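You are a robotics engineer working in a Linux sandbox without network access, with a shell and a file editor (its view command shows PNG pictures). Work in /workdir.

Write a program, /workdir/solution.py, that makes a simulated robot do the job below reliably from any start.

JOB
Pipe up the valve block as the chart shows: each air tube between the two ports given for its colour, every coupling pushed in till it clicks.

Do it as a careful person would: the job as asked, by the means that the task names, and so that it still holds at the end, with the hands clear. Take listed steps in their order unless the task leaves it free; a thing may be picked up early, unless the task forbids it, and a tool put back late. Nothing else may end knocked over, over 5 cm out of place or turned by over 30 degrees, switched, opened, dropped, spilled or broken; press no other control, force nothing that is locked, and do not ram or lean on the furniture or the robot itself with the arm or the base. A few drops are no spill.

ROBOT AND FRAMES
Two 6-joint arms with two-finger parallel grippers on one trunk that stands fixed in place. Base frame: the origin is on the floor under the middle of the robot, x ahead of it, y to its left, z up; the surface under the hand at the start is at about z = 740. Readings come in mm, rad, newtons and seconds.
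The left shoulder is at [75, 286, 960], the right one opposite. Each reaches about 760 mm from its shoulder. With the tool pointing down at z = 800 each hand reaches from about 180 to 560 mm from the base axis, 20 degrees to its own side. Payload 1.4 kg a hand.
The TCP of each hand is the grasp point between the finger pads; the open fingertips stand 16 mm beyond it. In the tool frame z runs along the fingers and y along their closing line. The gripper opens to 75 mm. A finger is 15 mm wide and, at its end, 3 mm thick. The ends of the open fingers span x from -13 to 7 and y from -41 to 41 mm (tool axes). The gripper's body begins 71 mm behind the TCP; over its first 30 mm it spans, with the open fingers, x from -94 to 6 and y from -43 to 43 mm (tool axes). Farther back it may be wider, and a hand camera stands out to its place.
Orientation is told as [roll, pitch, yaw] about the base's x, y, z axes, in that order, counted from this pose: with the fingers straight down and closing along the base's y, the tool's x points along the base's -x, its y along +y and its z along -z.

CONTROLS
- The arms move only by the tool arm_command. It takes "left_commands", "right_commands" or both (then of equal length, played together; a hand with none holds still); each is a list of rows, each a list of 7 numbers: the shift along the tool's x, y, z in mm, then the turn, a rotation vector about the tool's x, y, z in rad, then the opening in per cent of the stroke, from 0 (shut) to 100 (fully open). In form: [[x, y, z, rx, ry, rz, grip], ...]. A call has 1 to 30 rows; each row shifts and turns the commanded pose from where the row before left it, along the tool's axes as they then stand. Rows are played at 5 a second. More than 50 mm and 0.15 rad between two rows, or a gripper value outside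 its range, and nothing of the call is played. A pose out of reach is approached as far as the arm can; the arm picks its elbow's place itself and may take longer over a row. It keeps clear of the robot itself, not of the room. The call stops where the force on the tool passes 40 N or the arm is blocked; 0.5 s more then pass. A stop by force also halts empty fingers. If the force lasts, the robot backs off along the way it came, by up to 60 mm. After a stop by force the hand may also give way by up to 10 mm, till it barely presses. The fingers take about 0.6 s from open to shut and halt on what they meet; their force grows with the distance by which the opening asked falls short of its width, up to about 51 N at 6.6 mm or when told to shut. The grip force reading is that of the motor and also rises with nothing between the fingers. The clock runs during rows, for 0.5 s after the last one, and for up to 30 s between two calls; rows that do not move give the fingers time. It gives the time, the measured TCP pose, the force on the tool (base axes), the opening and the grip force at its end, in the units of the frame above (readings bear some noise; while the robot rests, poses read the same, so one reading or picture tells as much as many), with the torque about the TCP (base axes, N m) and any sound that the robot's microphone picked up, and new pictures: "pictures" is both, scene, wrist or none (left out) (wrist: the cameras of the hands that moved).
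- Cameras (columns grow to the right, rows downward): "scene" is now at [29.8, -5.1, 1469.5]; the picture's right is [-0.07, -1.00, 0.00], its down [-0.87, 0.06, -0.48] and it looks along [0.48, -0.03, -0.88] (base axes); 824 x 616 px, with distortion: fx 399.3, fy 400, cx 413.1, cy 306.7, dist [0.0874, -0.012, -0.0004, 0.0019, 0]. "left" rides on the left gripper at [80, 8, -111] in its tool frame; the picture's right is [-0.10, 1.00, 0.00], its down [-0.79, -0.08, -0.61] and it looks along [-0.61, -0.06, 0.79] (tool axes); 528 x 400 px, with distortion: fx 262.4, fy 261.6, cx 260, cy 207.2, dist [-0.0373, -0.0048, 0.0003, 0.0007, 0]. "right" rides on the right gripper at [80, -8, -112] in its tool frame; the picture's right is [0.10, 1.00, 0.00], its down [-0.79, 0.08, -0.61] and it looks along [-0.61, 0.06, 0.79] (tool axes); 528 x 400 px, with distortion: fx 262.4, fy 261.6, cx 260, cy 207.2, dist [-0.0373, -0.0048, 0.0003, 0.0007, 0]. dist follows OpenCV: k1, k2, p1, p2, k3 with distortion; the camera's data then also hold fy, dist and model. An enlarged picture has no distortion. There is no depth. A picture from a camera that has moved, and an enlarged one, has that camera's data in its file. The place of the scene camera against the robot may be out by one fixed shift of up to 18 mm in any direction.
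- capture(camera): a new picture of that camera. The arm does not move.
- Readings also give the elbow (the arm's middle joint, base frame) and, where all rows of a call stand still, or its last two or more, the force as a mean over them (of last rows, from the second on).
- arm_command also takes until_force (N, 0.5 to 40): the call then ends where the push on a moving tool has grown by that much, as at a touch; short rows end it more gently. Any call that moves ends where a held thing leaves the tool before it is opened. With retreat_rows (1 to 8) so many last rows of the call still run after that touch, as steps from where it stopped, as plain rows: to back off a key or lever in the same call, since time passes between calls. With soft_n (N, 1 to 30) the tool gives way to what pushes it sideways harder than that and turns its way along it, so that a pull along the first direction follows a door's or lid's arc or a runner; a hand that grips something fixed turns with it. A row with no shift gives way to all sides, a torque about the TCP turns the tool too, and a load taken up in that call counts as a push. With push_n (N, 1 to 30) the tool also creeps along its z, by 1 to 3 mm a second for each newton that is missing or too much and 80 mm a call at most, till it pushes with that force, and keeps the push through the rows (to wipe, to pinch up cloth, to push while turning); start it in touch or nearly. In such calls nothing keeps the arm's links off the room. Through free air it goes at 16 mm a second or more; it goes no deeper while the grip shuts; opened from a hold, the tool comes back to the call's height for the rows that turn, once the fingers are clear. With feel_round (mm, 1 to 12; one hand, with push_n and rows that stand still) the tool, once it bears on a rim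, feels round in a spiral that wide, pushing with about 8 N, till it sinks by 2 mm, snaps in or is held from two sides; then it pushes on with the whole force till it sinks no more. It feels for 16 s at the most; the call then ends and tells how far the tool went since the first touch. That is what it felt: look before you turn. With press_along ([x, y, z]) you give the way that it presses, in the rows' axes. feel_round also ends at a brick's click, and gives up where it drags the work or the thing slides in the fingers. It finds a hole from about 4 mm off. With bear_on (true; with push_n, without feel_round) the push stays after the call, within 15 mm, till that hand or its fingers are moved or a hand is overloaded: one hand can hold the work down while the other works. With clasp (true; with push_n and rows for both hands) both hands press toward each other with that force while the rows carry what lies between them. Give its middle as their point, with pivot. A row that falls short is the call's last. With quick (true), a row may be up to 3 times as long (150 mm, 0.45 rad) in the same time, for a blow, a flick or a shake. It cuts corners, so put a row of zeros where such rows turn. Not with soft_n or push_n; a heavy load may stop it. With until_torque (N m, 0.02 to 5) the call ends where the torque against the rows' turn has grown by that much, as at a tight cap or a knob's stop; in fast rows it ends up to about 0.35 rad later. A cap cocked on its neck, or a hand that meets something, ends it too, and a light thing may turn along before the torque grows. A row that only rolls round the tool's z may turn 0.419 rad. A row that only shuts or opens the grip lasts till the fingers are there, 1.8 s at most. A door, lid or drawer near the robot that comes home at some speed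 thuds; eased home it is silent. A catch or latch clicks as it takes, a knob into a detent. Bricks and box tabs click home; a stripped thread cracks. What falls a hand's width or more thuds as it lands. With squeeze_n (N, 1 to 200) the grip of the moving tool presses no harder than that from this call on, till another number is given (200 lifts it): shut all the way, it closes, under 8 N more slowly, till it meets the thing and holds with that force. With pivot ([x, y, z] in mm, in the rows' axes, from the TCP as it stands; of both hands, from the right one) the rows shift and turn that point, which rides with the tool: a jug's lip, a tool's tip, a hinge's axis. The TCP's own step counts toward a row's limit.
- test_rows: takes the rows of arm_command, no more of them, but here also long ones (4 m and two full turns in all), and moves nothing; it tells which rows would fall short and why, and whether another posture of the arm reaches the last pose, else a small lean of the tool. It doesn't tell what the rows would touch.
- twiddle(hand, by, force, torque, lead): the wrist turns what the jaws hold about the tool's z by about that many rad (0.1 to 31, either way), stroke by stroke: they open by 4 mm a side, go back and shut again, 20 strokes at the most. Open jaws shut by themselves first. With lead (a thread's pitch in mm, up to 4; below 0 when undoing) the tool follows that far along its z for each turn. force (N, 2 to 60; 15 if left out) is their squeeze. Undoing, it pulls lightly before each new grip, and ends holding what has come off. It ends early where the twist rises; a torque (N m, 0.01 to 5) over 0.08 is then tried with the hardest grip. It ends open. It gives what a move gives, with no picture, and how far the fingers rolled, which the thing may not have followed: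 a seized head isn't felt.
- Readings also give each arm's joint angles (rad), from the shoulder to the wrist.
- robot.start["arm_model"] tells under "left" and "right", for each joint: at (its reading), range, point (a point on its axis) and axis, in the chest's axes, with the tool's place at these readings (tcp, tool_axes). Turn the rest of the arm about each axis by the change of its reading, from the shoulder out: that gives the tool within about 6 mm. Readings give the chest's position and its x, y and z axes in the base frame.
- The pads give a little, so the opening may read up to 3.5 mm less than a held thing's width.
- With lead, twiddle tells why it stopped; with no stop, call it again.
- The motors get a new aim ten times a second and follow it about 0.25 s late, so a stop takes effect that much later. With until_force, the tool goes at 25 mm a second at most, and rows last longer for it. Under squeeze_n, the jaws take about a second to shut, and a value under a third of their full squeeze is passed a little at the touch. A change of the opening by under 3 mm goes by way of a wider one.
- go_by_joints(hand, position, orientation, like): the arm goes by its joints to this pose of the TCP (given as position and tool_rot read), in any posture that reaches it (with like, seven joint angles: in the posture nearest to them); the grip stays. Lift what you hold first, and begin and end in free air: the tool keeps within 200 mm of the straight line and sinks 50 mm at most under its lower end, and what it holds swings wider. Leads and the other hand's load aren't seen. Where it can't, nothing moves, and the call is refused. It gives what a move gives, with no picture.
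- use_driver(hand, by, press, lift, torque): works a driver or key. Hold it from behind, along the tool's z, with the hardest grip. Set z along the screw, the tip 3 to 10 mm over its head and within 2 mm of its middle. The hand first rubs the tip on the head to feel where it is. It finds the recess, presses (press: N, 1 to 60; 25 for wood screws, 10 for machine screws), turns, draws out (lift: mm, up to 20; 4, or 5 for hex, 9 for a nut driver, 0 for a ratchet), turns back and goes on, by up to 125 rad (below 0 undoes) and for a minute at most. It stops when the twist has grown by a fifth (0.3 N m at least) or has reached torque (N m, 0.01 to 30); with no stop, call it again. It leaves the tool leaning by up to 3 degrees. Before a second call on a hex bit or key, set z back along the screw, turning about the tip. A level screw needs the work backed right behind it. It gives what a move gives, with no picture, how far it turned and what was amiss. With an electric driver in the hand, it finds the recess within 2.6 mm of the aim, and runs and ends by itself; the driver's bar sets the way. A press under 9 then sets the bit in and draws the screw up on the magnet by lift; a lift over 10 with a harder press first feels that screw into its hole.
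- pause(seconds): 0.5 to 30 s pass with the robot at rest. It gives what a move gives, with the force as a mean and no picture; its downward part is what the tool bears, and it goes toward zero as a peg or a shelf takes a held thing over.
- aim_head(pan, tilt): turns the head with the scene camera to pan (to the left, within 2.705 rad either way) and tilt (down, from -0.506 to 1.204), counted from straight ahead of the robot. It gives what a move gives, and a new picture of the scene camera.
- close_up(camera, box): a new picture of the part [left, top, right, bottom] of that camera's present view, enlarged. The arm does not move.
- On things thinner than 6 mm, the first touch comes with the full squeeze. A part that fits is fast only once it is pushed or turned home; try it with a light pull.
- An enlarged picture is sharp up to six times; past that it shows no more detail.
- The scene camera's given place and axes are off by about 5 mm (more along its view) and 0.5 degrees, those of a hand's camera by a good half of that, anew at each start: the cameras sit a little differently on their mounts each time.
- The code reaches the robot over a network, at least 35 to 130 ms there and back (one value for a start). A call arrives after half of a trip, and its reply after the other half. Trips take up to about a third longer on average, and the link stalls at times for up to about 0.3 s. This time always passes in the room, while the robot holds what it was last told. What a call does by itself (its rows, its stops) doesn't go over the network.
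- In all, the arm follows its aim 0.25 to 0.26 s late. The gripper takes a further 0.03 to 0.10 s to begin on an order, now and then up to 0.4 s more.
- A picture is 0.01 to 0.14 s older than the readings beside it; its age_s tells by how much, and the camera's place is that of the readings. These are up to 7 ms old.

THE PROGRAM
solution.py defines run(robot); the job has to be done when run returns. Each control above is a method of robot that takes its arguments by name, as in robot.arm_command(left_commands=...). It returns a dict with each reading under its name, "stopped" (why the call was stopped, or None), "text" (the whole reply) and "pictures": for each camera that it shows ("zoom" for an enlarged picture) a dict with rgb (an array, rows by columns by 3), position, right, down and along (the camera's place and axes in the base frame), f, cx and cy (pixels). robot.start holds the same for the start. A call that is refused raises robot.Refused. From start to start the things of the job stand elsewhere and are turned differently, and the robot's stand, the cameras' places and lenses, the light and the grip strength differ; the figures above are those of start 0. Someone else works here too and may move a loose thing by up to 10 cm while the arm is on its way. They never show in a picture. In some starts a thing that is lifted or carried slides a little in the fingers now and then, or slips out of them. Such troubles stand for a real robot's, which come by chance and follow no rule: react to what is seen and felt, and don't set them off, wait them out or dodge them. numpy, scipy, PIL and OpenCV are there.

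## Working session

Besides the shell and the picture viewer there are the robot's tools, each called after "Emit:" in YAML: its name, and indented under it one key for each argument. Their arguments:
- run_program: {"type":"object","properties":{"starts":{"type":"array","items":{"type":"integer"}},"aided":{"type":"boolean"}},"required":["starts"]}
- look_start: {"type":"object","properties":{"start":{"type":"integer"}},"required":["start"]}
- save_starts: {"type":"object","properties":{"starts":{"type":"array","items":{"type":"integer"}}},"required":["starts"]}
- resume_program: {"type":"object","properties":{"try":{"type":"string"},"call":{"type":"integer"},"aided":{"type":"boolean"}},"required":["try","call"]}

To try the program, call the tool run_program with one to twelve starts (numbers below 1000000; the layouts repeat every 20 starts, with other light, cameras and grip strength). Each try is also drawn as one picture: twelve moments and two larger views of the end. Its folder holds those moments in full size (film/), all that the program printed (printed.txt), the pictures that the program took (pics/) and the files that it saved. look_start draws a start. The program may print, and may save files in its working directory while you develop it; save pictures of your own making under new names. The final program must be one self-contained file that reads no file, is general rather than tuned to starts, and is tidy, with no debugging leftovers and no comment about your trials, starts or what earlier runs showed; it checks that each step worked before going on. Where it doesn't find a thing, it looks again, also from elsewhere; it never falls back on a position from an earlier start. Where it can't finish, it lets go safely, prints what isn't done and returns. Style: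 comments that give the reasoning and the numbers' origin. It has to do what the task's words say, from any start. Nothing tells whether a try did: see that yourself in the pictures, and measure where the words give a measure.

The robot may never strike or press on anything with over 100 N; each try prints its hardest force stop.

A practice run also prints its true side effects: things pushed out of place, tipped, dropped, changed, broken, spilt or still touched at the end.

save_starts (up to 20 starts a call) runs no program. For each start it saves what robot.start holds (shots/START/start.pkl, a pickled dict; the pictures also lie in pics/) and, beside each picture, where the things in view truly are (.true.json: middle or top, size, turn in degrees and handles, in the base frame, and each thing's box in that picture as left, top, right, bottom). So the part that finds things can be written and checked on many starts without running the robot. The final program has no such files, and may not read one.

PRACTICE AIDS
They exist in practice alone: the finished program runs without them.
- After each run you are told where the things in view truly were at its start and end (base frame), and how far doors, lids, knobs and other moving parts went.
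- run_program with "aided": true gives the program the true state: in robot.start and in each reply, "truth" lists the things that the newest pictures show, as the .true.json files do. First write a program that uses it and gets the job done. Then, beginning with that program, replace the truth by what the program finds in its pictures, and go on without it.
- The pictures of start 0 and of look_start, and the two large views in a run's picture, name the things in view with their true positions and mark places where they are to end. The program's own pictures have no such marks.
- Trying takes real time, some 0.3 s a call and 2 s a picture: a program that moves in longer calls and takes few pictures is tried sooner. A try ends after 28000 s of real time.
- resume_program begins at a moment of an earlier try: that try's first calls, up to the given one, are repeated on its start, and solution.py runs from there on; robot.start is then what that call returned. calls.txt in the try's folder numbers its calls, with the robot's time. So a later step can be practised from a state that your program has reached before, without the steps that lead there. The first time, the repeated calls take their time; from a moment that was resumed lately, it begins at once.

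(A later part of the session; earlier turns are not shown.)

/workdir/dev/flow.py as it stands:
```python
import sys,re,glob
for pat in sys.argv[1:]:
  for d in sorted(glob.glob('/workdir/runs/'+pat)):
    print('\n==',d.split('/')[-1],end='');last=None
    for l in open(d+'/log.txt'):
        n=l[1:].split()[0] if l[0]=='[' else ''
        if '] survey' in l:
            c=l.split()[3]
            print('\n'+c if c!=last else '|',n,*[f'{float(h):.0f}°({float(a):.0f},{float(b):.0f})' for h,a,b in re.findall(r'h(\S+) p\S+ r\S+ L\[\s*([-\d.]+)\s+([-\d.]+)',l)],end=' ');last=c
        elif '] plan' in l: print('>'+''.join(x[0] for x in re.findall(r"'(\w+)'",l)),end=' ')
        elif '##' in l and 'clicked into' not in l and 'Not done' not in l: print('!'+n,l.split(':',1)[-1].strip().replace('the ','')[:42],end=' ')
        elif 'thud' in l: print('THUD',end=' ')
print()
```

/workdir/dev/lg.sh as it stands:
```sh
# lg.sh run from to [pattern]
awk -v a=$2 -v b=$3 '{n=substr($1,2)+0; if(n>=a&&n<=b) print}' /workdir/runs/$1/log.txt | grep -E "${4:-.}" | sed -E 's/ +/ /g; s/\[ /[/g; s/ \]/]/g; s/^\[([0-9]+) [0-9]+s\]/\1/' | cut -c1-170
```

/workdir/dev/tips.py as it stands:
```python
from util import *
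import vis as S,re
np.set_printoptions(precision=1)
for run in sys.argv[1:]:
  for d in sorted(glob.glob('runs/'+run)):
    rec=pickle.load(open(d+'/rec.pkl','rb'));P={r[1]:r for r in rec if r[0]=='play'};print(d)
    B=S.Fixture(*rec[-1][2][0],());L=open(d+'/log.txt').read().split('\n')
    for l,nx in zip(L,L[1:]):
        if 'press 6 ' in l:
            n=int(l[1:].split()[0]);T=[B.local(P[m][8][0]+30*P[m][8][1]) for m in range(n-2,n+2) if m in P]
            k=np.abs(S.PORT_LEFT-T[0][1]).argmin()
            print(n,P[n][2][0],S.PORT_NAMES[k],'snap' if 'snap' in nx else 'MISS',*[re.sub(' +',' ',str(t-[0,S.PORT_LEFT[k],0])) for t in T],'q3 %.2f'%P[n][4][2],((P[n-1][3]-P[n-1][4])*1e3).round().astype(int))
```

View /tmp/a.png

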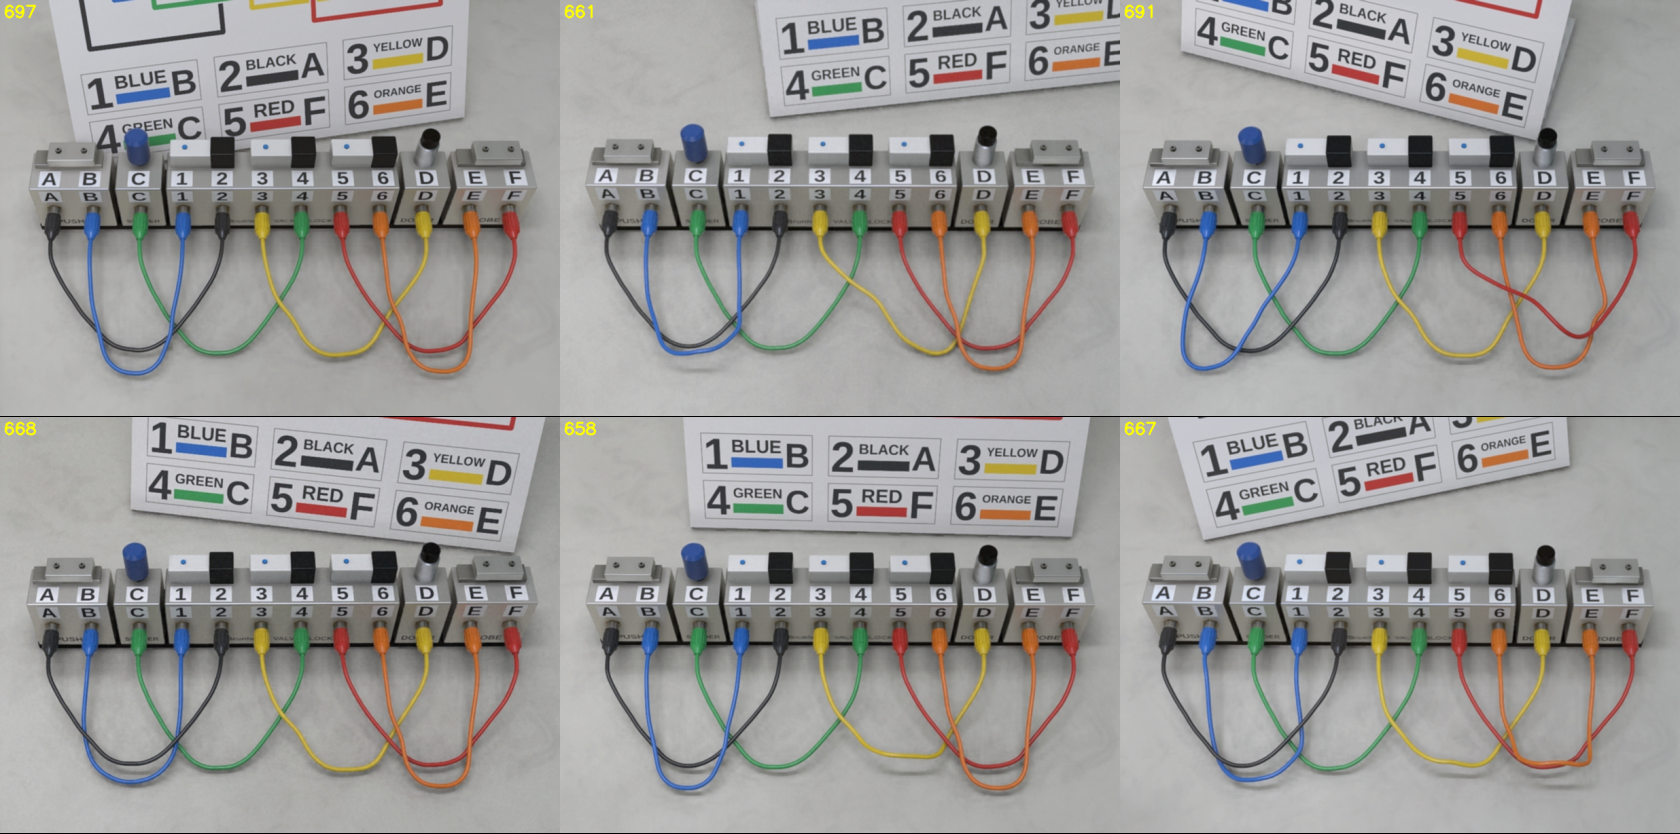

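Emit:
run_program:
  starts: [100,222,343,464,585,606,727,848,969,1011,1132,1253]

```text
start 100: the program ran to its end; ended at 798 s after 648 calls; force stops 0; side effects: none; picture: runs/040_start100/film.png
truly, at the start (base frame, mm): blue air tube middle [371.0, 210.0, 743.0]; blue coupling middle [306.0, 143.0, 747.0], turned 151.0 degrees; blue coupling middle [349.0, 118.0, 747.0], turned 151.0 degrees; black air tube middle [530.0, 374.0, 743.0]; black coupling middle [533.0, 280.0, 747.0], turned -162.0 degrees; black coupling middle [581.0, 296.0, 747.0], turned -162.0 degrees; yellow air tube middle [396.0, -322.0, 743.0]; yellow coupling middle [350.0, -237.0, 747.0], turned 3.0 degrees; yellow coupling middle [400.0, -234.0, 747.0], turned 3.0 degrees; green air tube middle [303.0, 332.0, 743.0]; green coupling middle [295.0, 238.0, 747.0], turned -169.0 degrees; green coupling middle [344.0, 247.0, 747.0], turned -169.0 degrees; red air tube middle [298.0, -394.0, 743.0]; red coupling middle [317.0, -302.0, 747.0], turned -27.0 degrees; red coupling middle [362.0, -324.0, 747.0], turned -27.0 degrees; orange air tube middle [453.0, -406.0, 743.0]
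truly, at the end (base frame, mm): blue air tube middle [385.0, 92.0, 766.0]; blue coupling middle [473.0, 49.0, 782.0], turned -90.0 degrees; blue coupling middle [473.0, 136.0, 782.0], turned -91.0 degrees; black air tube middle [393.0, 92.0, 765.0]; black coupling middle [473.0, 11.0, 782.0], turned -90.0 degrees; black coupling middle [473.0, 174.0, 782.0], turned -91.0 degrees; yellow air tube middle [393.0, -110.0, 766.0]; yellow coupling middle [473.0, -27.0, 782.0], turned -90.0 degrees; yellow coupling middle [473.0, -182.0, 782.0], turned -90.0 degrees; green air tube middle [392.0, 12.0, 763.0]; green coupling middle [473.0, -65.0, 781.0], turned -90.0 degrees; green coupling middle [473.0, 90.0, 782.0], turned -91.0 degrees; red air tube middle [393.0, -185.0, 766.0]; red coupling middle [473.0, -103.0, 782.0], turned -90.0 degrees; red coupling middle [473.0, -266.0, 782.0], turned -90.0 degrees; orange air tube middle [384.0, -184.0, 768.0]
plugged 12 cpu 76

start 222: the program ran to its end; ended at 1359 s after 1039 calls; force stops 0; side effects: none; picture: runs/040_start222/film.png
truly, at the start (base frame, mm): blue air tube middle [510.0, 413.0, 743.0]; blue coupling middle [490.0, 321.0, 747.0], turned -177.0 degrees; blue coupling middle [540.0, 323.0, 747.0], turned -177.0 degrees; black air tube middle [682.0, 340.0, 743.0]; black coupling middle [610.0, 279.0, 747.0], turned 146.0 degrees; black coupling middle [652.0, 252.0, 747.0], turned 146.0 degrees; yellow air tube middle [518.0, -313.0, 743.0]; yellow coupling middle [467.0, -233.0, 747.0], turned 17.0 degrees; yellow coupling middle [515.0, -219.0, 747.0], turned 17.0 degrees; green air tube middle [447.0, 311.0, 743.0]; green coupling middle [404.0, 227.0, 747.0],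 turned 168.0 degrees; green coupling middle [453.0, 217.0, 747.0], turned 168.0 degrees; red air tube middle [364.0, -332.0, 743.0]; red coupling middle [345.0, -241.0, 747.0], turned -3.0 degrees; red coupling middle [395.0, -243.0, 747.0], turned -3.0 degrees; orange air tube middle [600.0, -405.0, 743.0]
truly, at the end (base frame, mm): blue air tube middle [436.0, 142.0, 762.0]; blue coupling middle [523.0, 99.0, 782.0], turned -90.0 degrees; blue coupling middle [523.0, 186.0, 781.0], turned -90.0 degrees; black air tube middle [453.0, 151.0, 771.0]; black coupling middle [523.0, 224.0, 782.0], turned -88.0 degrees; black coupling middle [522.0, 61.0, 782.0], turned -92.0 degrees; yellow air tube middle [441.0, -54.0, 765.0]; yellow coupling middle [523.0, 23.0, 782.0], turned -90.0 degrees; yellow coupling middle [523.0, -132.0, 782.0], turned -90.0 degrees; green air tube middle [442.0, 59.0, 764.0]; green coupling middle [523.0, -15.0, 782.0], turned -91.0 degrees; green coupling middle [523.0, 139.0, 782.0], turned -88.0 degrees; red air tube middle [443.0, -134.0, 765.0]; red coupling middle [523.0, -53.0, 782.0], turned -90.0 degrees; red coupling middle [522.0, -216.0, 781.0], turned -89.0 degrees; orange air tube middle [434.0, -135.0, 765.0]
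black: the coupling is not where it was seen
black: the coupling is not where it was seen
black: the coupling is not where it was seen
black: the tube is not where it was seen
black: the tube is not where it was seen
black: the tube is not where it was seen
black: the fingers get no hold of the tube
black: the coupling sits badly in the fingers
black: the fingers get no hold of the tube
plugged 12 cpu 166

start 343: the program ran to its end; ended at 793 s after 658 calls; force stops 0; side effects: none; picture: runs/040_start343/film.png
truly, at the start (base frame, mm): blue air tube middle [402.0, 244.0, 743.0]; blue coupling middle [328.0, 186.0, 747.0], turned 143.0 degrees; blue coupling middle [368.0, 156.0, 747.0], turned 143.0 degrees; black air tube middle [569.0, 298.0, 743.0]; yellow air tube middle [404.0, -338.0, 743.0]; yellow coupling middle [375.0, -247.0, 747.0], turned -32.0 degrees; yellow coupling middle [418.0, -273.0, 747.0], turned -32.0 degrees; green air tube middle [370.0, 339.0, 743.0]; green coupling middle [295.0, 283.0, 747.0], turned 142.0 degrees; green coupling middle [335.0, 253.0, 747.0], turned 142.0 degrees; red air tube middle [379.0, -463.0, 743.0]; red coupling middle [345.0, -375.0, 747.0], turned 6.0 degrees; red coupling middle [394.0, -370.0, 747.0], turned 7.0 degrees; orange air tube middle [653.0, -343.0, 743.0]; orange coupling middle [635.0, -250.0, 747.0], turned -5.0 degrees; orange coupling middle [685.0, -254.0, 747.0], turned -5.0 degrees
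truly, at the end (base frame, mm): blue air tube middle [384.0, 92.0, 768.0]; blue coupling middle [473.0, 49.0, 782.0], turned -90.0 degrees; blue coupling middle [473.0, 136.0, 782.0], turned -90.0 degrees; black air tube middle [393.0, 92.0, 767.0]; black coupling middle [473.0, 11.0, 782.0], turned -90.0 degrees; black coupling middle [473.0, 174.0, 782.0], turned -90.0 degrees; yellow air tube middle [396.0, -119.0, 767.0]; yellow coupling middle [473.0, -27.0, 781.0], turned -90.0 degrees; yellow coupling middle [473.0, -182.0, 782.0], turned -90.0 degrees; green air tube middle [392.0, 12.0, 769.0]; green coupling middle [473.0, -65.0, 782.0], turned -91.0 degrees; green coupling middle [473.0, 90.0, 782.0], turned -90.0 degrees; red air tube middle [393.0, -184.0, 766.0]; red coupling middle [473.0, -103.0, 782.0], turned -90.0 degrees; red coupling middle [473.0, -266.0, 782.0], turned -90.0 degrees; orange air tube middle [387.0, -186.0, 778.0]
plugged 12 cpu 81

start 464: the program ran to its end; ended at 827 s after 689 calls; force stops 0; side effects: none; picture: runs/040_start464/film.png
truly, at the start (base frame, mm): blue air tube middle [541.0, 354.0, 743.0]; blue coupling middle [486.0, 282.0, 747.0], turned 151.0 degrees; blue coupling middle [530.0, 258.0, 747.0], turned 151.0 degrees; black air tube middle [610.0, 405.0, 743.0]; black coupling middle [564.0, 323.0, 747.0], turned 167.0 degrees; black coupling middle [613.0, 312.0, 747.0], turned 167.0 degrees; yellow air tube middle [509.0, -338.0, 743.0]; yellow coupling middle [469.0, -253.0, 747.0], turned 10.0 degrees; yellow coupling middle [518.0, -244.0, 747.0], turned 10.0 degrees; green air tube middle [435.0, 409.0, 743.0]; green coupling middle [370.0, 341.0, 747.0], turned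 152.0 degrees; green coupling middle [414.0, 318.0, 747.0], turned 152.0 degrees; red air tube middle [434.0, -246.0, 743.0]; red coupling middle [424.0, -155.0, 747.0], turned -6.0 degrees; red coupling middle [474.0, -159.0, 747.0], turned -6.0 degrees; orange air tube middle [582.0, -359.0, 743.0]
truly, at the end (base frame, mm): blue air tube middle [435.0, 134.0, 768.0]; blue coupling middle [523.0, 99.0, 782.0], turned -90.0 degrees; blue coupling middle [523.0, 186.0, 782.0], turned -90.0 degrees; black air tube middle [443.0, 140.0, 767.0]; black coupling middle [523.0, 61.0, 782.0], turned -90.0 degrees; black coupling middle [523.0, 224.0, 782.0], turned -91.0 degrees; yellow air tube middle [441.0, -53.0, 767.0]; yellow coupling middle [523.0, 23.0, 782.0], turned -89.0 degrees; yellow coupling middle [523.0, -132.0, 782.0], turned -90.0 degrees; green air tube middle [442.0, 63.0, 765.0]; green coupling middle [523.0, -15.0, 782.0], turned -90.0 degrees; green coupling middle [523.0, 140.0, 782.0], turned -90.0 degrees; red air tube middle [443.0, -132.0, 766.0]; red coupling middle [523.0, -53.0, 782.0], turned -90.0 degrees; red coupling middle [522.0, -216.0, 782.0], turned -89.0 degrees; orange air tube middle [434.0, -136.0, 768.0]
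plugged 12 cpu 81

start 585: the program ran to its end; ended at 834 s after 692 calls; force stops 0; side effects: none; picture: runs/040_start585/film.png
truly, at the start (base frame, mm): blue air tube middle [338.0, 271.0, 745.0]; blue coupling middle [329.0, 175.0, 747.0], turned -172.0 degrees; blue coupling middle [367.0, 187.0, 747.0], turned -175.0 degrees; black air tube middle [583.0, 365.0, 743.0]; black coupling middle [590.0, 271.0, 747.0], turned -160.0 degrees; black coupling middle [637.0, 288.0, 747.0], turned -160.0 degrees; yellow air tube middle [391.0, -306.0, 747.0]; yellow coupling middle [380.0, -212.0, 747.0], turned -9.0 degrees; yellow coupling middle [430.0, -220.0, 747.0], turned -9.0 degrees; green air tube middle [395.0, 282.0, 747.0]; green coupling middle [419.0, 196.0, 747.0], turned -147.0 degrees; green coupling middle [465.0, 215.0, 747.0], turned -148.0 degrees; red air tube middle [333.0, -434.0, 743.0]; red coupling middle [327.0, -340.0, 747.0], turned -11.0 degrees; red coupling middle [377.0, -350.0, 747.0], turned -11.0 degrees; orange air tube middle [490.0, -449.0, 743.0]
truly, at the end (base frame, mm): blue air tube middle [384.0, 92.0, 770.0]; blue coupling middle [473.0, 49.0, 782.0], turned -90.0 degrees; blue coupling middle [473.0, 136.0, 782.0], turned -90.0 degrees; black air tube middle [393.0, 92.0, 769.0]; black coupling middle [473.0, 11.0, 782.0], turned -90.0 degrees; black coupling middle [473.0, 174.0, 782.0], turned -90.0 degrees; yellow air tube middle [391.0, -103.0, 768.0]; yellow coupling middle [473.0, -27.0, 782.0], turned -90.0 degrees; yellow coupling middle [473.0, -182.0, 782.0], turned -90.0 degrees; green air tube middle [392.0, 11.0, 766.0]; green coupling middle [473.0, -65.0, 782.0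], turned -90.0 degrees; green coupling middle [473.0, 90.0, 782.0], turned -90.0 degrees; red air tube middle [392.0, -184.0, 767.0]; red coupling middle [473.0, -103.0, 782.0], turned -90.0 degrees; red coupling middle [473.0, -266.0, 782.0], turned -90.0 degrees; orange air tube middle [384.0, -185.0, 767.0]
red: the coupling sits badly in the fingers
plugged 12 cpu 81

start 606: the program ran to its end; ended at 824 s after 669 calls; force stops 0; side effects: none; picture: runs/040_start606/film.png
truly, at the start (base frame, mm): blue air tube middle [461.0, 304.0, 743.0]; blue coupling middle [435.0, 213.0, 747.0], turned 180.0 degrees; blue coupling middle [485.0, 213.0, 747.0], turned 179.0 degrees; black air tube middle [530.0, 375.0, 743.0]; black coupling middle [547.0, 282.0, 747.0], turned -154.0 degrees; black coupling middle [592.0, 305.0, 747.0], turned -154.0 degrees; yellow air tube middle [408.0, -334.0, 743.0]; yellow coupling middle [411.0, -244.0, 747.0], turned -19.0 degrees; yellow coupling middle [459.0, -260.0, 747.0], turned -19.0 degrees; green air tube middle [359.0, 232.0, 743.0]; green coupling middle [301.0, 158.0, 747.0], turned 157.0 degrees; green coupling middle [347.0, 139.0, 747.0], turned 157.0 degrees; red air tube middle [359.0, -449.0, 743.0]; red coupling middle [317.0, -365.0, 747.0], turned 12.0 degrees; red coupling middle [365.0, -355.0, 747.0], turned 12.0 degrees; orange air tube middle [479.0, -465.0, 743.0]
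truly, at the end (base frame, mm): blue air tube middle [384.0, 92.0, 770.0]; blue coupling middle [473.0, 49.0, 782.0], turned -90.0 degrees; blue coupling middle [473.0, 136.0, 782.0], turned -90.0 degrees; black air tube middle [393.0, 91.0, 767.0]; black coupling middle [473.0, 11.0, 782.0], turned -90.0 degrees; black coupling middle [473.0, 174.0, 782.0], turned -90.0 degrees; yellow air tube middle [394.0, -101.0, 765.0]; yellow coupling middle [473.0, -27.0, 782.0], turned -89.0 degrees; yellow coupling middle [472.0, -182.0, 781.0], turned -89.0 degrees; green air tube middle [392.0, 11.0, 764.0]; green coupling middle [473.0, -65.0, 782.0], turned -90.0 degrees; green coupling middle [473.0, 90.0, 782.0], turned -90.0 degrees; red air tube middle [393.0, -184.0, 765.0]; red coupling middle [473.0, -103.0, 782.0], turned -89.0 degrees; red coupling middle [472.0, -266.0, 782.0], turned -89.0 degrees; orange air tube middle [385.0, -185.0, 765.0]
plugged 12 cpu 78

start 727: the program ran to its end; ended at 830 s after 650 calls; force stops 0; side effects: none; picture: runs/040_start727/film.png
truly, at the start (base frame, mm): blue air tube middle [415.0, 210.0, 743.0]; blue coupling middle [363.0, 131.0, 747.0], turned 162.0 degrees; blue coupling middle [411.0, 116.0, 747.0], turned 162.0 degrees; black air tube middle [578.0, 315.0, 743.0]; black coupling middle [586.0, 222.0, 747.0], turned -159.0 degrees; black coupling middle [632.0, 239.0, 747.0], turned -159.0 degrees; yellow air tube middle [319.0, -352.0, 743.0]; yellow coupling middle [336.0, -259.0, 747.0], turned -26.0 degrees; yellow coupling middle [381.0, -280.0, 747.0], turned -26.0 degrees; green air tube middle [429.0, 298.0, 745.0]; green coupling middle [467.0, 212.0, 747.0],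 turned -141.0 degrees; green coupling middle [505.0, 244.0, 747.0], turned -141.0 degrees; red air tube middle [425.0, -456.0, 743.0]; red coupling middle [411.0, -363.0, 747.0], turned -6.0 degrees; red coupling middle [460.0, -368.0, 747.0], turned -6.0 degrees; orange air tube middle [529.0, -468.0, 743.0]
truly, at the end (base frame, mm): blue air tube middle [384.0, 93.0, 770.0]; blue coupling middle [473.0, 49.0, 782.0], turned -90.0 degrees; blue coupling middle [473.0, 136.0, 782.0], turned -91.0 degrees; black air tube middle [392.0, 92.0, 769.0]; black coupling middle [473.0, 11.0, 782.0], turned -91.0 degrees; black coupling middle [473.0, 174.0, 782.0], turned -90.0 degrees; yellow air tube middle [391.0, -104.0, 766.0]; yellow coupling middle [473.0, -27.0, 782.0], turned -90.0 degrees; yellow coupling middle [473.0, -182.0, 782.0], turned -90.0 degrees; green air tube middle [393.0, 12.0, 770.0]; green coupling middle [473.0, -65.0, 782.0], turned -91.0 degrees; green coupling middle [473.0, 90.0, 782.0], turned -90.0 degrees; red air tube middle [392.0, -184.0, 767.0]; red coupling middle [473.0, -103.0, 782.0], turned -89.0 degrees; red coupling middle [473.0, -266.0, 782.0], turned -89.0 degrees; orange air tube middle [384.0, -184.0, 770.0]
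plugged 12 cpu 81

start 848: the program ran to its end; ended at 850 s after 700 calls; force stops 0; side effects: none; picture: runs/040_start848/film.png
truly, at the start (base frame, mm): blue air tube middle [334.0, 233.0, 743.0]; blue coupling middle [311.0, 141.0, 747.0], turned -179.0 degrees; blue coupling middle [361.0, 143.0, 747.0], turned -179.0 degrees; black air tube middle [430.0, 218.0, 743.0]; black coupling middle [415.0, 125.0, 747.0], turned -174.0 degrees; black coupling middle [464.0, 131.0, 747.0], turned -174.0 degrees; yellow air tube middle [421.0, -326.0, 743.0]; yellow coupling middle [381.0, -241.0, 747.0], turned 9.0 degrees; yellow coupling middle [431.0, -233.0, 747.0], turned 9.0 degrees; green air tube middle [331.0, 309.0, 744.0]; green coupling middle [297.0, 221.0, 747.0], turned 175.0 degrees; green coupling middle [347.0, 217.0, 747.0], turned 175.0 degrees; red air tube middle [278.0, -447.0, 743.0]; red coupling middle [282.0, -353.0, 747.0], turned -17.0 degrees; red coupling middle [330.0, -368.0, 747.0], turned -17.0 degrees; orange air tube middle [637.0, -375.0, 743.0]
truly, at the end (base frame, mm): blue air tube middle [384.0, 94.0, 770.0]; blue coupling middle [473.0, 49.0, 782.0], turned -90.0 degrees; blue coupling middle [473.0, 136.0, 782.0], turned -90.0 degrees; black air tube middle [393.0, 91.0, 767.0]; black coupling middle [473.0, 11.0, 782.0], turned -90.0 degrees; black coupling middle [473.0, 174.0, 782.0], turned -91.0 degrees; yellow air tube middle [391.0, -103.0, 766.0]; yellow coupling middle [473.0, -27.0, 782.0], turned -89.0 degrees; yellow coupling middle [472.0, -182.0, 782.0], turned -90.0 degrees; green air tube middle [392.0, 12.0, 764.0]; green coupling middle [473.0, -65.0, 782.0], turned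 -90.0 degrees; green coupling middle [473.0, 90.0, 782.0], turned -90.0 degrees; red air tube middle [393.0, -184.0, 766.0]; red coupling middle [473.0, -103.0, 782.0], turned -90.0 degrees; red coupling middle [472.0, -266.0, 782.0], turned -89.0 degrees; orange air tube middle [385.0, -184.0, 766.0]
plugged 12 cpu 77

start 969: the program ran to its end; ended at 740 s after 629 calls; force stops 0; side effects: none; picture: runs/040_start969/film.png
truly, at the start (base frame, mm): blue air tube middle [289.0, 333.0, 743.0]; blue coupling middle [315.0, 243.0, 747.0], turned -149.0 degrees; blue coupling middle [358.0, 269.0, 747.0], turned -149.0 degrees; black air tube middle [678.0, 392.0, 743.0]; black coupling middle [646.0, 303.0, 747.0], turned 176.0 degrees; yellow air tube middle [398.0, -307.0, 743.0]; yellow coupling middle [432.0, -219.0, 747.0], turned -37.0 degrees; yellow coupling middle [472.0, -249.0, 747.0], turned -37.0 degrees; green air tube middle [348.0, 454.0, 743.0]; green coupling middle [348.0, 360.0, 747.0], turned -164.0 degrees; green coupling middle [396.0, 374.0, 747.0], turned -164.0 degrees; red air tube middle [326.0, -210.0, 743.0]; red coupling middle [283.0, -127.0, 747.0], turned 13.0 degrees; red coupling middle [331.0, -116.0, 747.0], turned 13.0 degrees; orange air tube middle [570.0, -334.0, 743.0]; orange coupling middle [523.0, -252.0, 747.0], turned 15.0 degrees
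truly, at the end (base frame, mm): blue air tube middle [385.0, 193.0, 764.0]; blue coupling middle [473.0, 149.0, 781.0], turned -90.0 degrees; blue coupling middle [473.0, 236.0, 782.0], turned -90.0 degrees; black air tube middle [394.0, 192.0, 764.0]; black coupling middle [473.0, 111.0, 782.0], turned -90.0 degrees; black coupling middle [473.0, 274.0, 782.0], turned -90.0 degrees; yellow air tube middle [428.0, -4.0, 769.0]; yellow coupling middle [472.0, 73.0, 781.0], turned -92.0 degrees; yellow coupling middle [473.0, -82.0, 782.0], turned -92.0 degrees; green air tube middle [394.0, 113.0, 760.0]; green coupling middle [473.0, 35.0, 781.0], turned -90.0 degrees; green coupling middle [473.0, 190.0, 782.0], turned -91.0 degrees; red air tube middle [393.0, -85.0, 763.0]; red coupling middle [473.0, -3.0, 782.0], turned -90.0 degrees; red coupling middle [472.0, -166.0, 782.0], turned -90.0 degrees; orange air tube middle [385.0, -83.0, 765.0]
plugged 12 cpu 75

start 1011: the program ran to its end; ended at 863 s after 672 calls; force stops 0; side effects: none; picture: runs/040_start1011/film.png
truly, at the start (base frame, mm): blue air tube middle [436.0, 263.0, 743.0]; blue coupling middle [400.0, 172.0, 747.0], turned -173.0 degrees; blue coupling middle [449.0, 177.0, 747.0], turned -173.0 degrees; black air tube middle [649.0, 407.0, 743.0]; black coupling middle [580.0, 343.0, 747.0], turned 149.0 degrees; black coupling middle [623.0, 317.0, 747.0], turned 149.0 degrees; yellow air tube middle [404.0, -294.0, 743.0]; yellow coupling middle [378.0, -203.0, 747.0], turned -30.0 degrees; yellow coupling middle [421.0, -228.0, 747.0], turned -30.0 degrees; green air tube middle [405.0, 335.0, 743.0]; green coupling middle [352.0, 258.0, 747.0], turned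 162.0 degrees; green coupling middle [400.0, 242.0, 747.0], turned 162.0 degrees; red air tube middle [401.0, -414.0, 743.0]; red coupling middle [347.0, -338.0, 747.0], turned 20.0 degrees; red coupling middle [394.0, -320.0, 747.0], turned 20.0 degrees; orange air tube middle [530.0, -357.0, 743.0]
truly, at the end (base frame, mm): blue air tube middle [438.0, 158.0, 765.0]; blue coupling middle [523.0, 99.0, 782.0], turned -90.0 degrees; blue coupling middle [523.0, 186.0, 782.0], turned -91.0 degrees; black air tube middle [444.0, 142.0, 764.0]; black coupling middle [523.0, 61.0, 782.0], turned -90.0 degrees; black coupling middle [523.0, 224.0, 781.0], turned -91.0 degrees; yellow air tube middle [447.0, -69.0, 766.0]; yellow coupling middle [523.0, 23.0, 782.0], turned -90.0 degrees; yellow coupling middle [523.0, -132.0, 782.0], turned -90.0 degrees; green air tube middle [443.0, 62.0, 763.0]; green coupling middle [523.0, -15.0, 782.0], turned -90.0 degrees; green coupling middle [523.0, 140.0, 782.0], turned -90.0 degrees; red air tube middle [442.0, -135.0, 768.0]; red coupling middle [523.0, -53.0, 782.0], turned -90.0 degrees; red coupling middle [523.0, -216.0, 782.0], turned -90.0 degrees; orange air tube middle [434.0, -134.0, 768.0]
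plugged 12 cpu 82

start 1132: the program ran to its end; ended at 852 s after 658 calls; force stops 0; side effects: none; picture: runs/040_start1132/film.png
truly, at the start (base frame, mm): blue air tube middle [428.0, 261.0, 743.0]; blue coupling middle [385.0, 176.0, 747.0], turned 170.0 degrees; blue coupling middle [434.0, 167.0, 747.0], turned 166.0 degrees; black air tube middle [497.0, 321.0, 743.0]; black coupling middle [468.0, 231.0, 747.0], turned 178.0 degrees; black coupling middle [522.0, 230.0, 747.0], turned -179.0 degrees; yellow air tube middle [433.0, -399.0, 743.0]; yellow coupling middle [435.0, -305.0, 747.0], turned -17.0 degrees; yellow coupling middle [483.0, -320.0, 747.0], turned -17.0 degrees; green air tube middle [400.0, 364.0, 743.0]; green coupling middle [337.0, 294.0, 747.0], turned 154.0 degrees; green coupling middle [382.0, 272.0, 747.0], turned 154.0 degrees; red air tube middle [373.0, -480.0, 743.0]; red coupling middle [345.0, -390.0, 747.0], turned 2.0 degrees; red coupling middle [395.0, -388.0, 747.0], turned 1.0 degrees; orange air tube middle [546.0, -466.0, 743.0]
truly, at the end (base frame, mm): blue air tube middle [385.0, 92.0, 765.0]; blue coupling middle [473.0, 49.0, 782.0], turned -90.0 degrees; blue coupling middle [473.0, 136.0, 782.0], turned -90.0 degrees; black air tube middle [393.0, 91.0, 773.0]; black coupling middle [473.0, 11.0, 782.0], turned -91.0 degrees; black coupling middle [473.0, 174.0, 782.0], turned -90.0 degrees; yellow air tube middle [390.0, -103.0, 771.0]; yellow coupling middle [473.0, -27.0, 782.0], turned -90.0 degrees; yellow coupling middle [473.0, -182.0, 782.0], turned -90.0 degrees; green air tube middle [392.0, 11.0, 764.0]; green coupling middle [473.0, -65.0, 782.0], turned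 -90.0 degrees; green coupling middle [473.0, 90.0, 782.0], turned -90.0 degrees; red air tube middle [392.0, -184.0, 769.0]; red coupling middle [473.0, -103.0, 782.0], turned -90.0 degrees; red coupling middle [473.0, -266.0, 782.0], turned -90.0 degrees; orange air tube middle [384.0, -184.0, 769.0]
yellow: the coupling sits badly in the fingers
plugged 12 cpu 80

start 1253: the program ran to its end; ended at 862 s after 694 calls; force stops 0; side effects: none; picture: runs/040_start1253/film.png
truly, at the start (base frame, mm): blue air tube middle [481.0, 314.0, 743.0]; blue coupling middle [427.0, 237.0, 747.0], turned 160.0 degrees; blue coupling middle [474.0, 220.0, 747.0], turned 160.0 degrees; black air tube middle [623.0, 342.0, 743.0]; black coupling middle [601.0, 251.0, 747.0], turned -178.0 degrees; black coupling middle [651.0, 253.0, 747.0], turned -178.0 degrees; yellow air tube middle [439.0, -478.0, 743.0]; yellow coupling middle [439.0, -383.0, 747.0], turned -15.0 degrees; yellow coupling middle [487.0, -397.0, 747.0], turned -15.0 degrees; green air tube middle [365.0, 374.0, 743.0]; green coupling middle [312.0, 296.0, 747.0], turned 161.0 degrees; green coupling middle [359.0, 280.0, 747.0], turned 161.0 degrees; red air tube middle [329.0, -354.0, 743.0]; red coupling middle [356.0, -264.0, 747.0], turned -32.0 degrees; red coupling middle [398.0, -290.0, 747.0], turned -32.0 degrees; orange air tube middle [459.0, -304.0, 743.0]
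truly, at the end (base frame, mm): blue air tube middle [385.0, 92.0, 767.0]; blue coupling middle [473.0, 49.0, 782.0], turned -90.0 degrees; blue coupling middle [473.0, 136.0, 782.0], turned -91.0 degrees; black air tube middle [393.0, 92.0, 766.0]; black coupling middle [473.0, 11.0, 782.0], turned -91.0 degrees; black coupling middle [473.0, 174.0, 782.0], turned -91.0 degrees; yellow air tube middle [391.0, -104.0, 767.0]; yellow coupling middle [473.0, -27.0, 782.0], turned -89.0 degrees; yellow coupling middle [473.0, -182.0, 782.0], turned -90.0 degrees; green air tube middle [392.0, 11.0, 770.0]; green coupling middle [473.0, -65.0, 782.0], turned -91.0 degrees; green coupling middle [473.0, 90.0, 782.0], turned -90.0 degrees; red air tube middle [391.0, -185.0, 772.0]; red coupling middle [473.0, -103.0, 782.0], turned -89.0 degrees; red coupling middle [473.0, -266.0, 782.0], turned -90.0 degrees; orange air tube middle [394.0, -187.0, 765.0]
plugged 12 cpu 78
```

```bash
cd /workdir; python dev/flow.py '040*' | grep -E '!|>T|>C.*>C'; python dev/tips.py '040*' | grep MISS; grep check_plugs runs/040*/log.txt | grep -E ' [1-9]\.[0-9 ]' | cut -c1-160; grep -c 'HEARD snap' runs/040*/log.txt | grep -v :12; grep HEARD runs/040*/log.txt | grep -v 'snap STOP None' | cut -c1-120
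```

```text
yellow 135 74°(-53,-267) 75°(-5,-282) >Cr | 166 23°(-126,-74) 31°(-99,-126) >Pr3 !175 coupling sits badly in fingers | 181 31°(-99,-126) 16°(-81,-83) >Pr3 | 215 -42°(-91,-108) >PrD 
orange 343 98°(-62,-178) 107°(-11,-174) >Cr | 372 51°(-115,-183) 58°(-64,-226) >Pr6 | 408 -102°(-104,-147) >Tr | 424 -74°(-82,-163) >PrE 
red 563 60°(-133,-225) 58°(-92,-250) >Cr | 593 61°(-80,-346) 56°(-128,-301) >Cr | 622 42°(-93,-242) 48°(-64,-303) >Pr5 | 657 -60°(-71,-246) >PrF 
black 455 -123°(81,287) >Cl | 485 -31°(-94,269) -26°(-135,249) >Pl2 | 520 127°(-134,176) >Tl | 536 72°(-80,210) >PlA !540 coupling is not where it was seen | 544 73°(-80,210) >PlA !548 coupling is not where it was seen | 552 72°(-80,210) >PlA !556 coupling is not where it was seen | 560 72°(-80,210) >Tl | 577 68°(-85,213) >Cl !588 tube is not where it was seen 
black 693 67°(-85,213) >Tl | 713 64°(-83,216) >Cl !724 tube is not where it was seen | 728 65°(-85,216) >Tl | 759 61°(-83,214) >Cl !772 tube is not where it was seen | 776 113°(-96,208) >Tl | 792 97°(-78,213) >Cl | 823 93°(-45,243) >Cl !865 fingers get no hold of tube | 870 80°(-48,240) >PlA !884 coupling sits badly in fingers | 891 107°(-80,233) >Tl | 908 89°(-80,217) >Cl | 938 110°(-104,270) >Tl | 957 71°(-82,219) >Cl !998 fingers get no hold of tube | 1003 81°(-94,215) >PlA 
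red 575 79°(-111,-315) 80°(-161,-306) >Cr | 605 26°(-69,-298) 28°(-89,-237) >Pr5 | 639 -59°(-70,-254) >PrF !650 coupling sits badly in fingers | 656 -61°(-88,-232) >PrF 
blue 248 -90°(-124,198) -89°(-174,196) >Cl | 276 -60°(-145,185) -59°(-95,226) >Cl | 307 -35°(-101,43) -42°(-57,100) >PlB | 345 -42°(-100,45) >Pr1 
```

```bash
cd /workdir; sh dev/lg.sh 040_start222 515 590 'plan|sight|shift|##|opening' | cut -c1-130; cd dev; python ov.py c4 w420 040_start222 484 519 535 538 540 579 588 1039
```

```text
515 ## black: clicked into port 2
516 opening 26.0 26.2 0.0 [515.5 47.9 780.4] h0.6 p0.3 r-0
520 plan ('Turning', 'left', '[400.2 166.5 747.] h126.9 p-0.6 r0 t0', '[451.2 207.6 747.] h60.5 p0.0 r0') 0.1s
522 sight [396.9 164.6 750.9] h113.1 p0.5 r0 d [0.4 3.7 3.9] [0.35, 0.62]
525 sight [397.1 165.5 752.7] h111.4 p-1.8 r0 d [0.8 -0.5 1.8] [0.62, 0.5]
529 opening 0.0 12.3 53.8 [396.8 166.6 752.7] h111.4 p-1.6 r0
532 opening 26.0 26.2 0.0 [451.7 207.5 749.5] h60.4 p-0.5 r0
536 plan ('Plugging', 'left', '[453.6 201. 747.] h72.3 p-0.4 r0 t40', 'A') 0.0s
538 sight [452.9 202.3 748.4] h68.0 p-7.7 r0 d [1.1 1. 1.4] [0.86, 0.87]
540 ## black: the coupling is not where it was seen
544 plan ('Plugging', 'left', '[453.7 201. 747.] h72.7 p-0.4 r0 t40', 'A') 0.0s
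546 sight [453.5 204.1 748.2] h68.3 p-7.6 r0 d [2.9 1.1 1.2] [0.89, 0.87]
548 ## black: the coupling is not where it was seen
552 plan ('Plugging', 'left', '[453.6 201.1 747.] h71.8 p-0.4 r0 t40', 'A') 0.1s
554 sight [453.1 203.1 748.1] h68.0 p-7.5 r0 d [1.8 1.1 1.1] [0.89, 0.88]
556 ## black: the coupling is not where it was seen
560 plan ('Turning', 'left', '[453.6 201. 747.] h72.3 p-0.3 r0 t0', '[451.2 207.6 747.] h60.5 p0.0 r0') 0.2s
562 sight [452.2 200. 750.7] h67.5 p-6.7 r0 d [-1.4 1. 3.7] [0.82, 0.81]
564 sight [454.1 202.9 745.7] h68.2 p-5.8 r0 d [4. -0.7 -4.6] [0.81, 0.87]
570 opening 0.0 12.5 53.9 [451.9 203.9 746.3] h68.1 p-5.9 r1
573 opening 26.0 26.4 0.1 [450.7 209. 749.4] h60.8 p-0.1 r-0
577 plan ('Carrying', 'left', '[424.2 134.9 742.] h74.5 p0.0 r0 t0', 'tips L[-47.8 217.3 68.3] [413.9 224.7 769.4] h65.5 p-0.0 r0'
579 tube shift [-12. -12. 0.] 0.52 277
588 tube shift [7.2 14.4 0.] 0.32 222
588 ## black: the tube is not where it was seen
```

View /tmp/a.png

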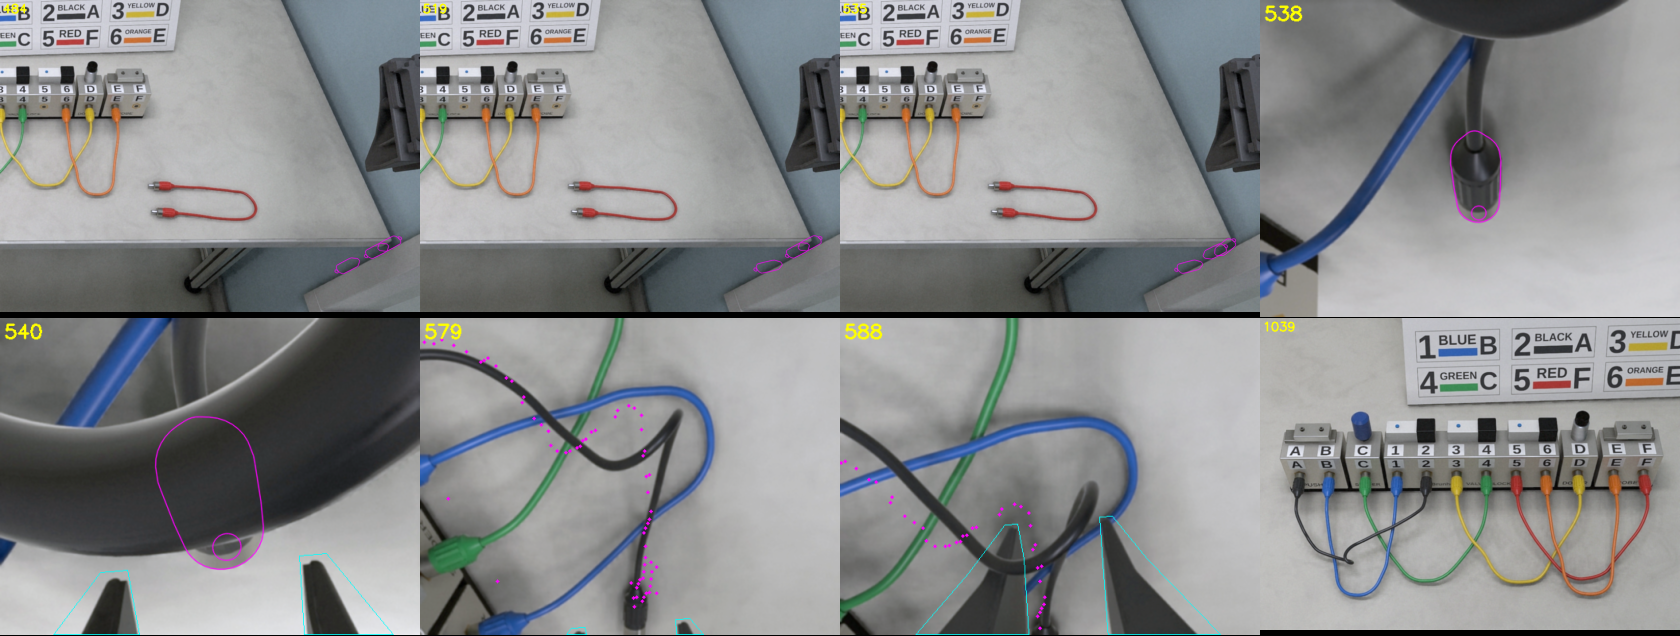

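```bash
cd /workdir; sh dev/lg.sh 040_start222 485 486 'plan' | cut -c1-130; sh dev/lg.sh 040_start1132 166 176 'plan|sight|held|##|opening' | cut -c1-130; sh dev/lg.sh 040_start585 639 651 'plan|sight|held|##|opening' | cut -c1-130;  sh dev/lg.sh 040_start222 870 885 'plan|sight|held|##|opening' | cut -c1-130; cd dev; python ov.py c4 w420 040_start1132 171 175 040_start585 644 650 040_start222 884 482 517 533
```

```text
485 plan ('Plugging', 'left', '[398.5 239.4 747.] h-26.5 p-0.1 r0 t40', '2') 0.3s
166 plan ('Plugging', 'right', '[365.4 -116.4 747.] h23.0 p-0.1 r0 t40', '3') 0.4s
168 sight [363. -115.4 746.8] h22.9 p-1.5 r0 d [-1.8 1.9 -0.2] [0.89, 0.86]
170 sight [362.3 -114.7 746.4] h22.8 p-1.1 r0 d [-0.4 0.9 -0.5] [0.8, 0.94]
173 opening 0.0 12.5 52.7 [362.3 -115.4 745.4] h22.8 p-1.5 r-0
175 held [2.5 0. -0.4] yaw,pitch [0. 11.8] tip [1.9 0. 5.8] 0.76
175 ## yellow: the coupling sits badly in the fingers
639 plan ('Plugging', 'right', '[423.4 -311.2 747.] h-58.7 p-0.2 r0 t40', 'F') 0.1s
641 sight [420.9 -311.8 747.] h-59.1 p-1.5 r0 d [-0.8 -2.4 -0.] [0.8, 0.88]
644 sight [420.2 -312.9 746.4] h-59.2 p-0.6 r0 d [0.6 -1.2 -0.6] [0.68, 0.87]
648 opening 0.0 12.2 49.7 [420.4 -313.5 746.2] h-59.5 p-0.5 r0
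650 held [-0. -0. -3.] yaw,pitch [0. 14.3] tip [-1. -0. 4.5] 0.83
650 ## red: the coupling sits badly in the fingers
870 plan ('Plugging', 'left', '[485.1 230.4 747.] h79.8 p-0.4 r-7 t40', 'A') 0.1s
872 sight [480.3 230.9 747.2] h63.8 p-3.6 r-7 d [-0.5 4.8 0.2] [0.64, 0.7]
876 sight [481.8 232.5 746.4] h64.2 p-1.7 r-7 d [2.2 -0.7 -0.7] [0.54, 0.54]
882 opening 0.0 12.5 53.9 [481.7 233.2 747.7] h64.1 p-1.7 r-7
884 held [1.4 -0. 5.] yaw,pitch [0.5 -14.7] tip [0.4 0.3 -2.8] 0.37
884 ## black: the coupling sits badly in the fingers
```

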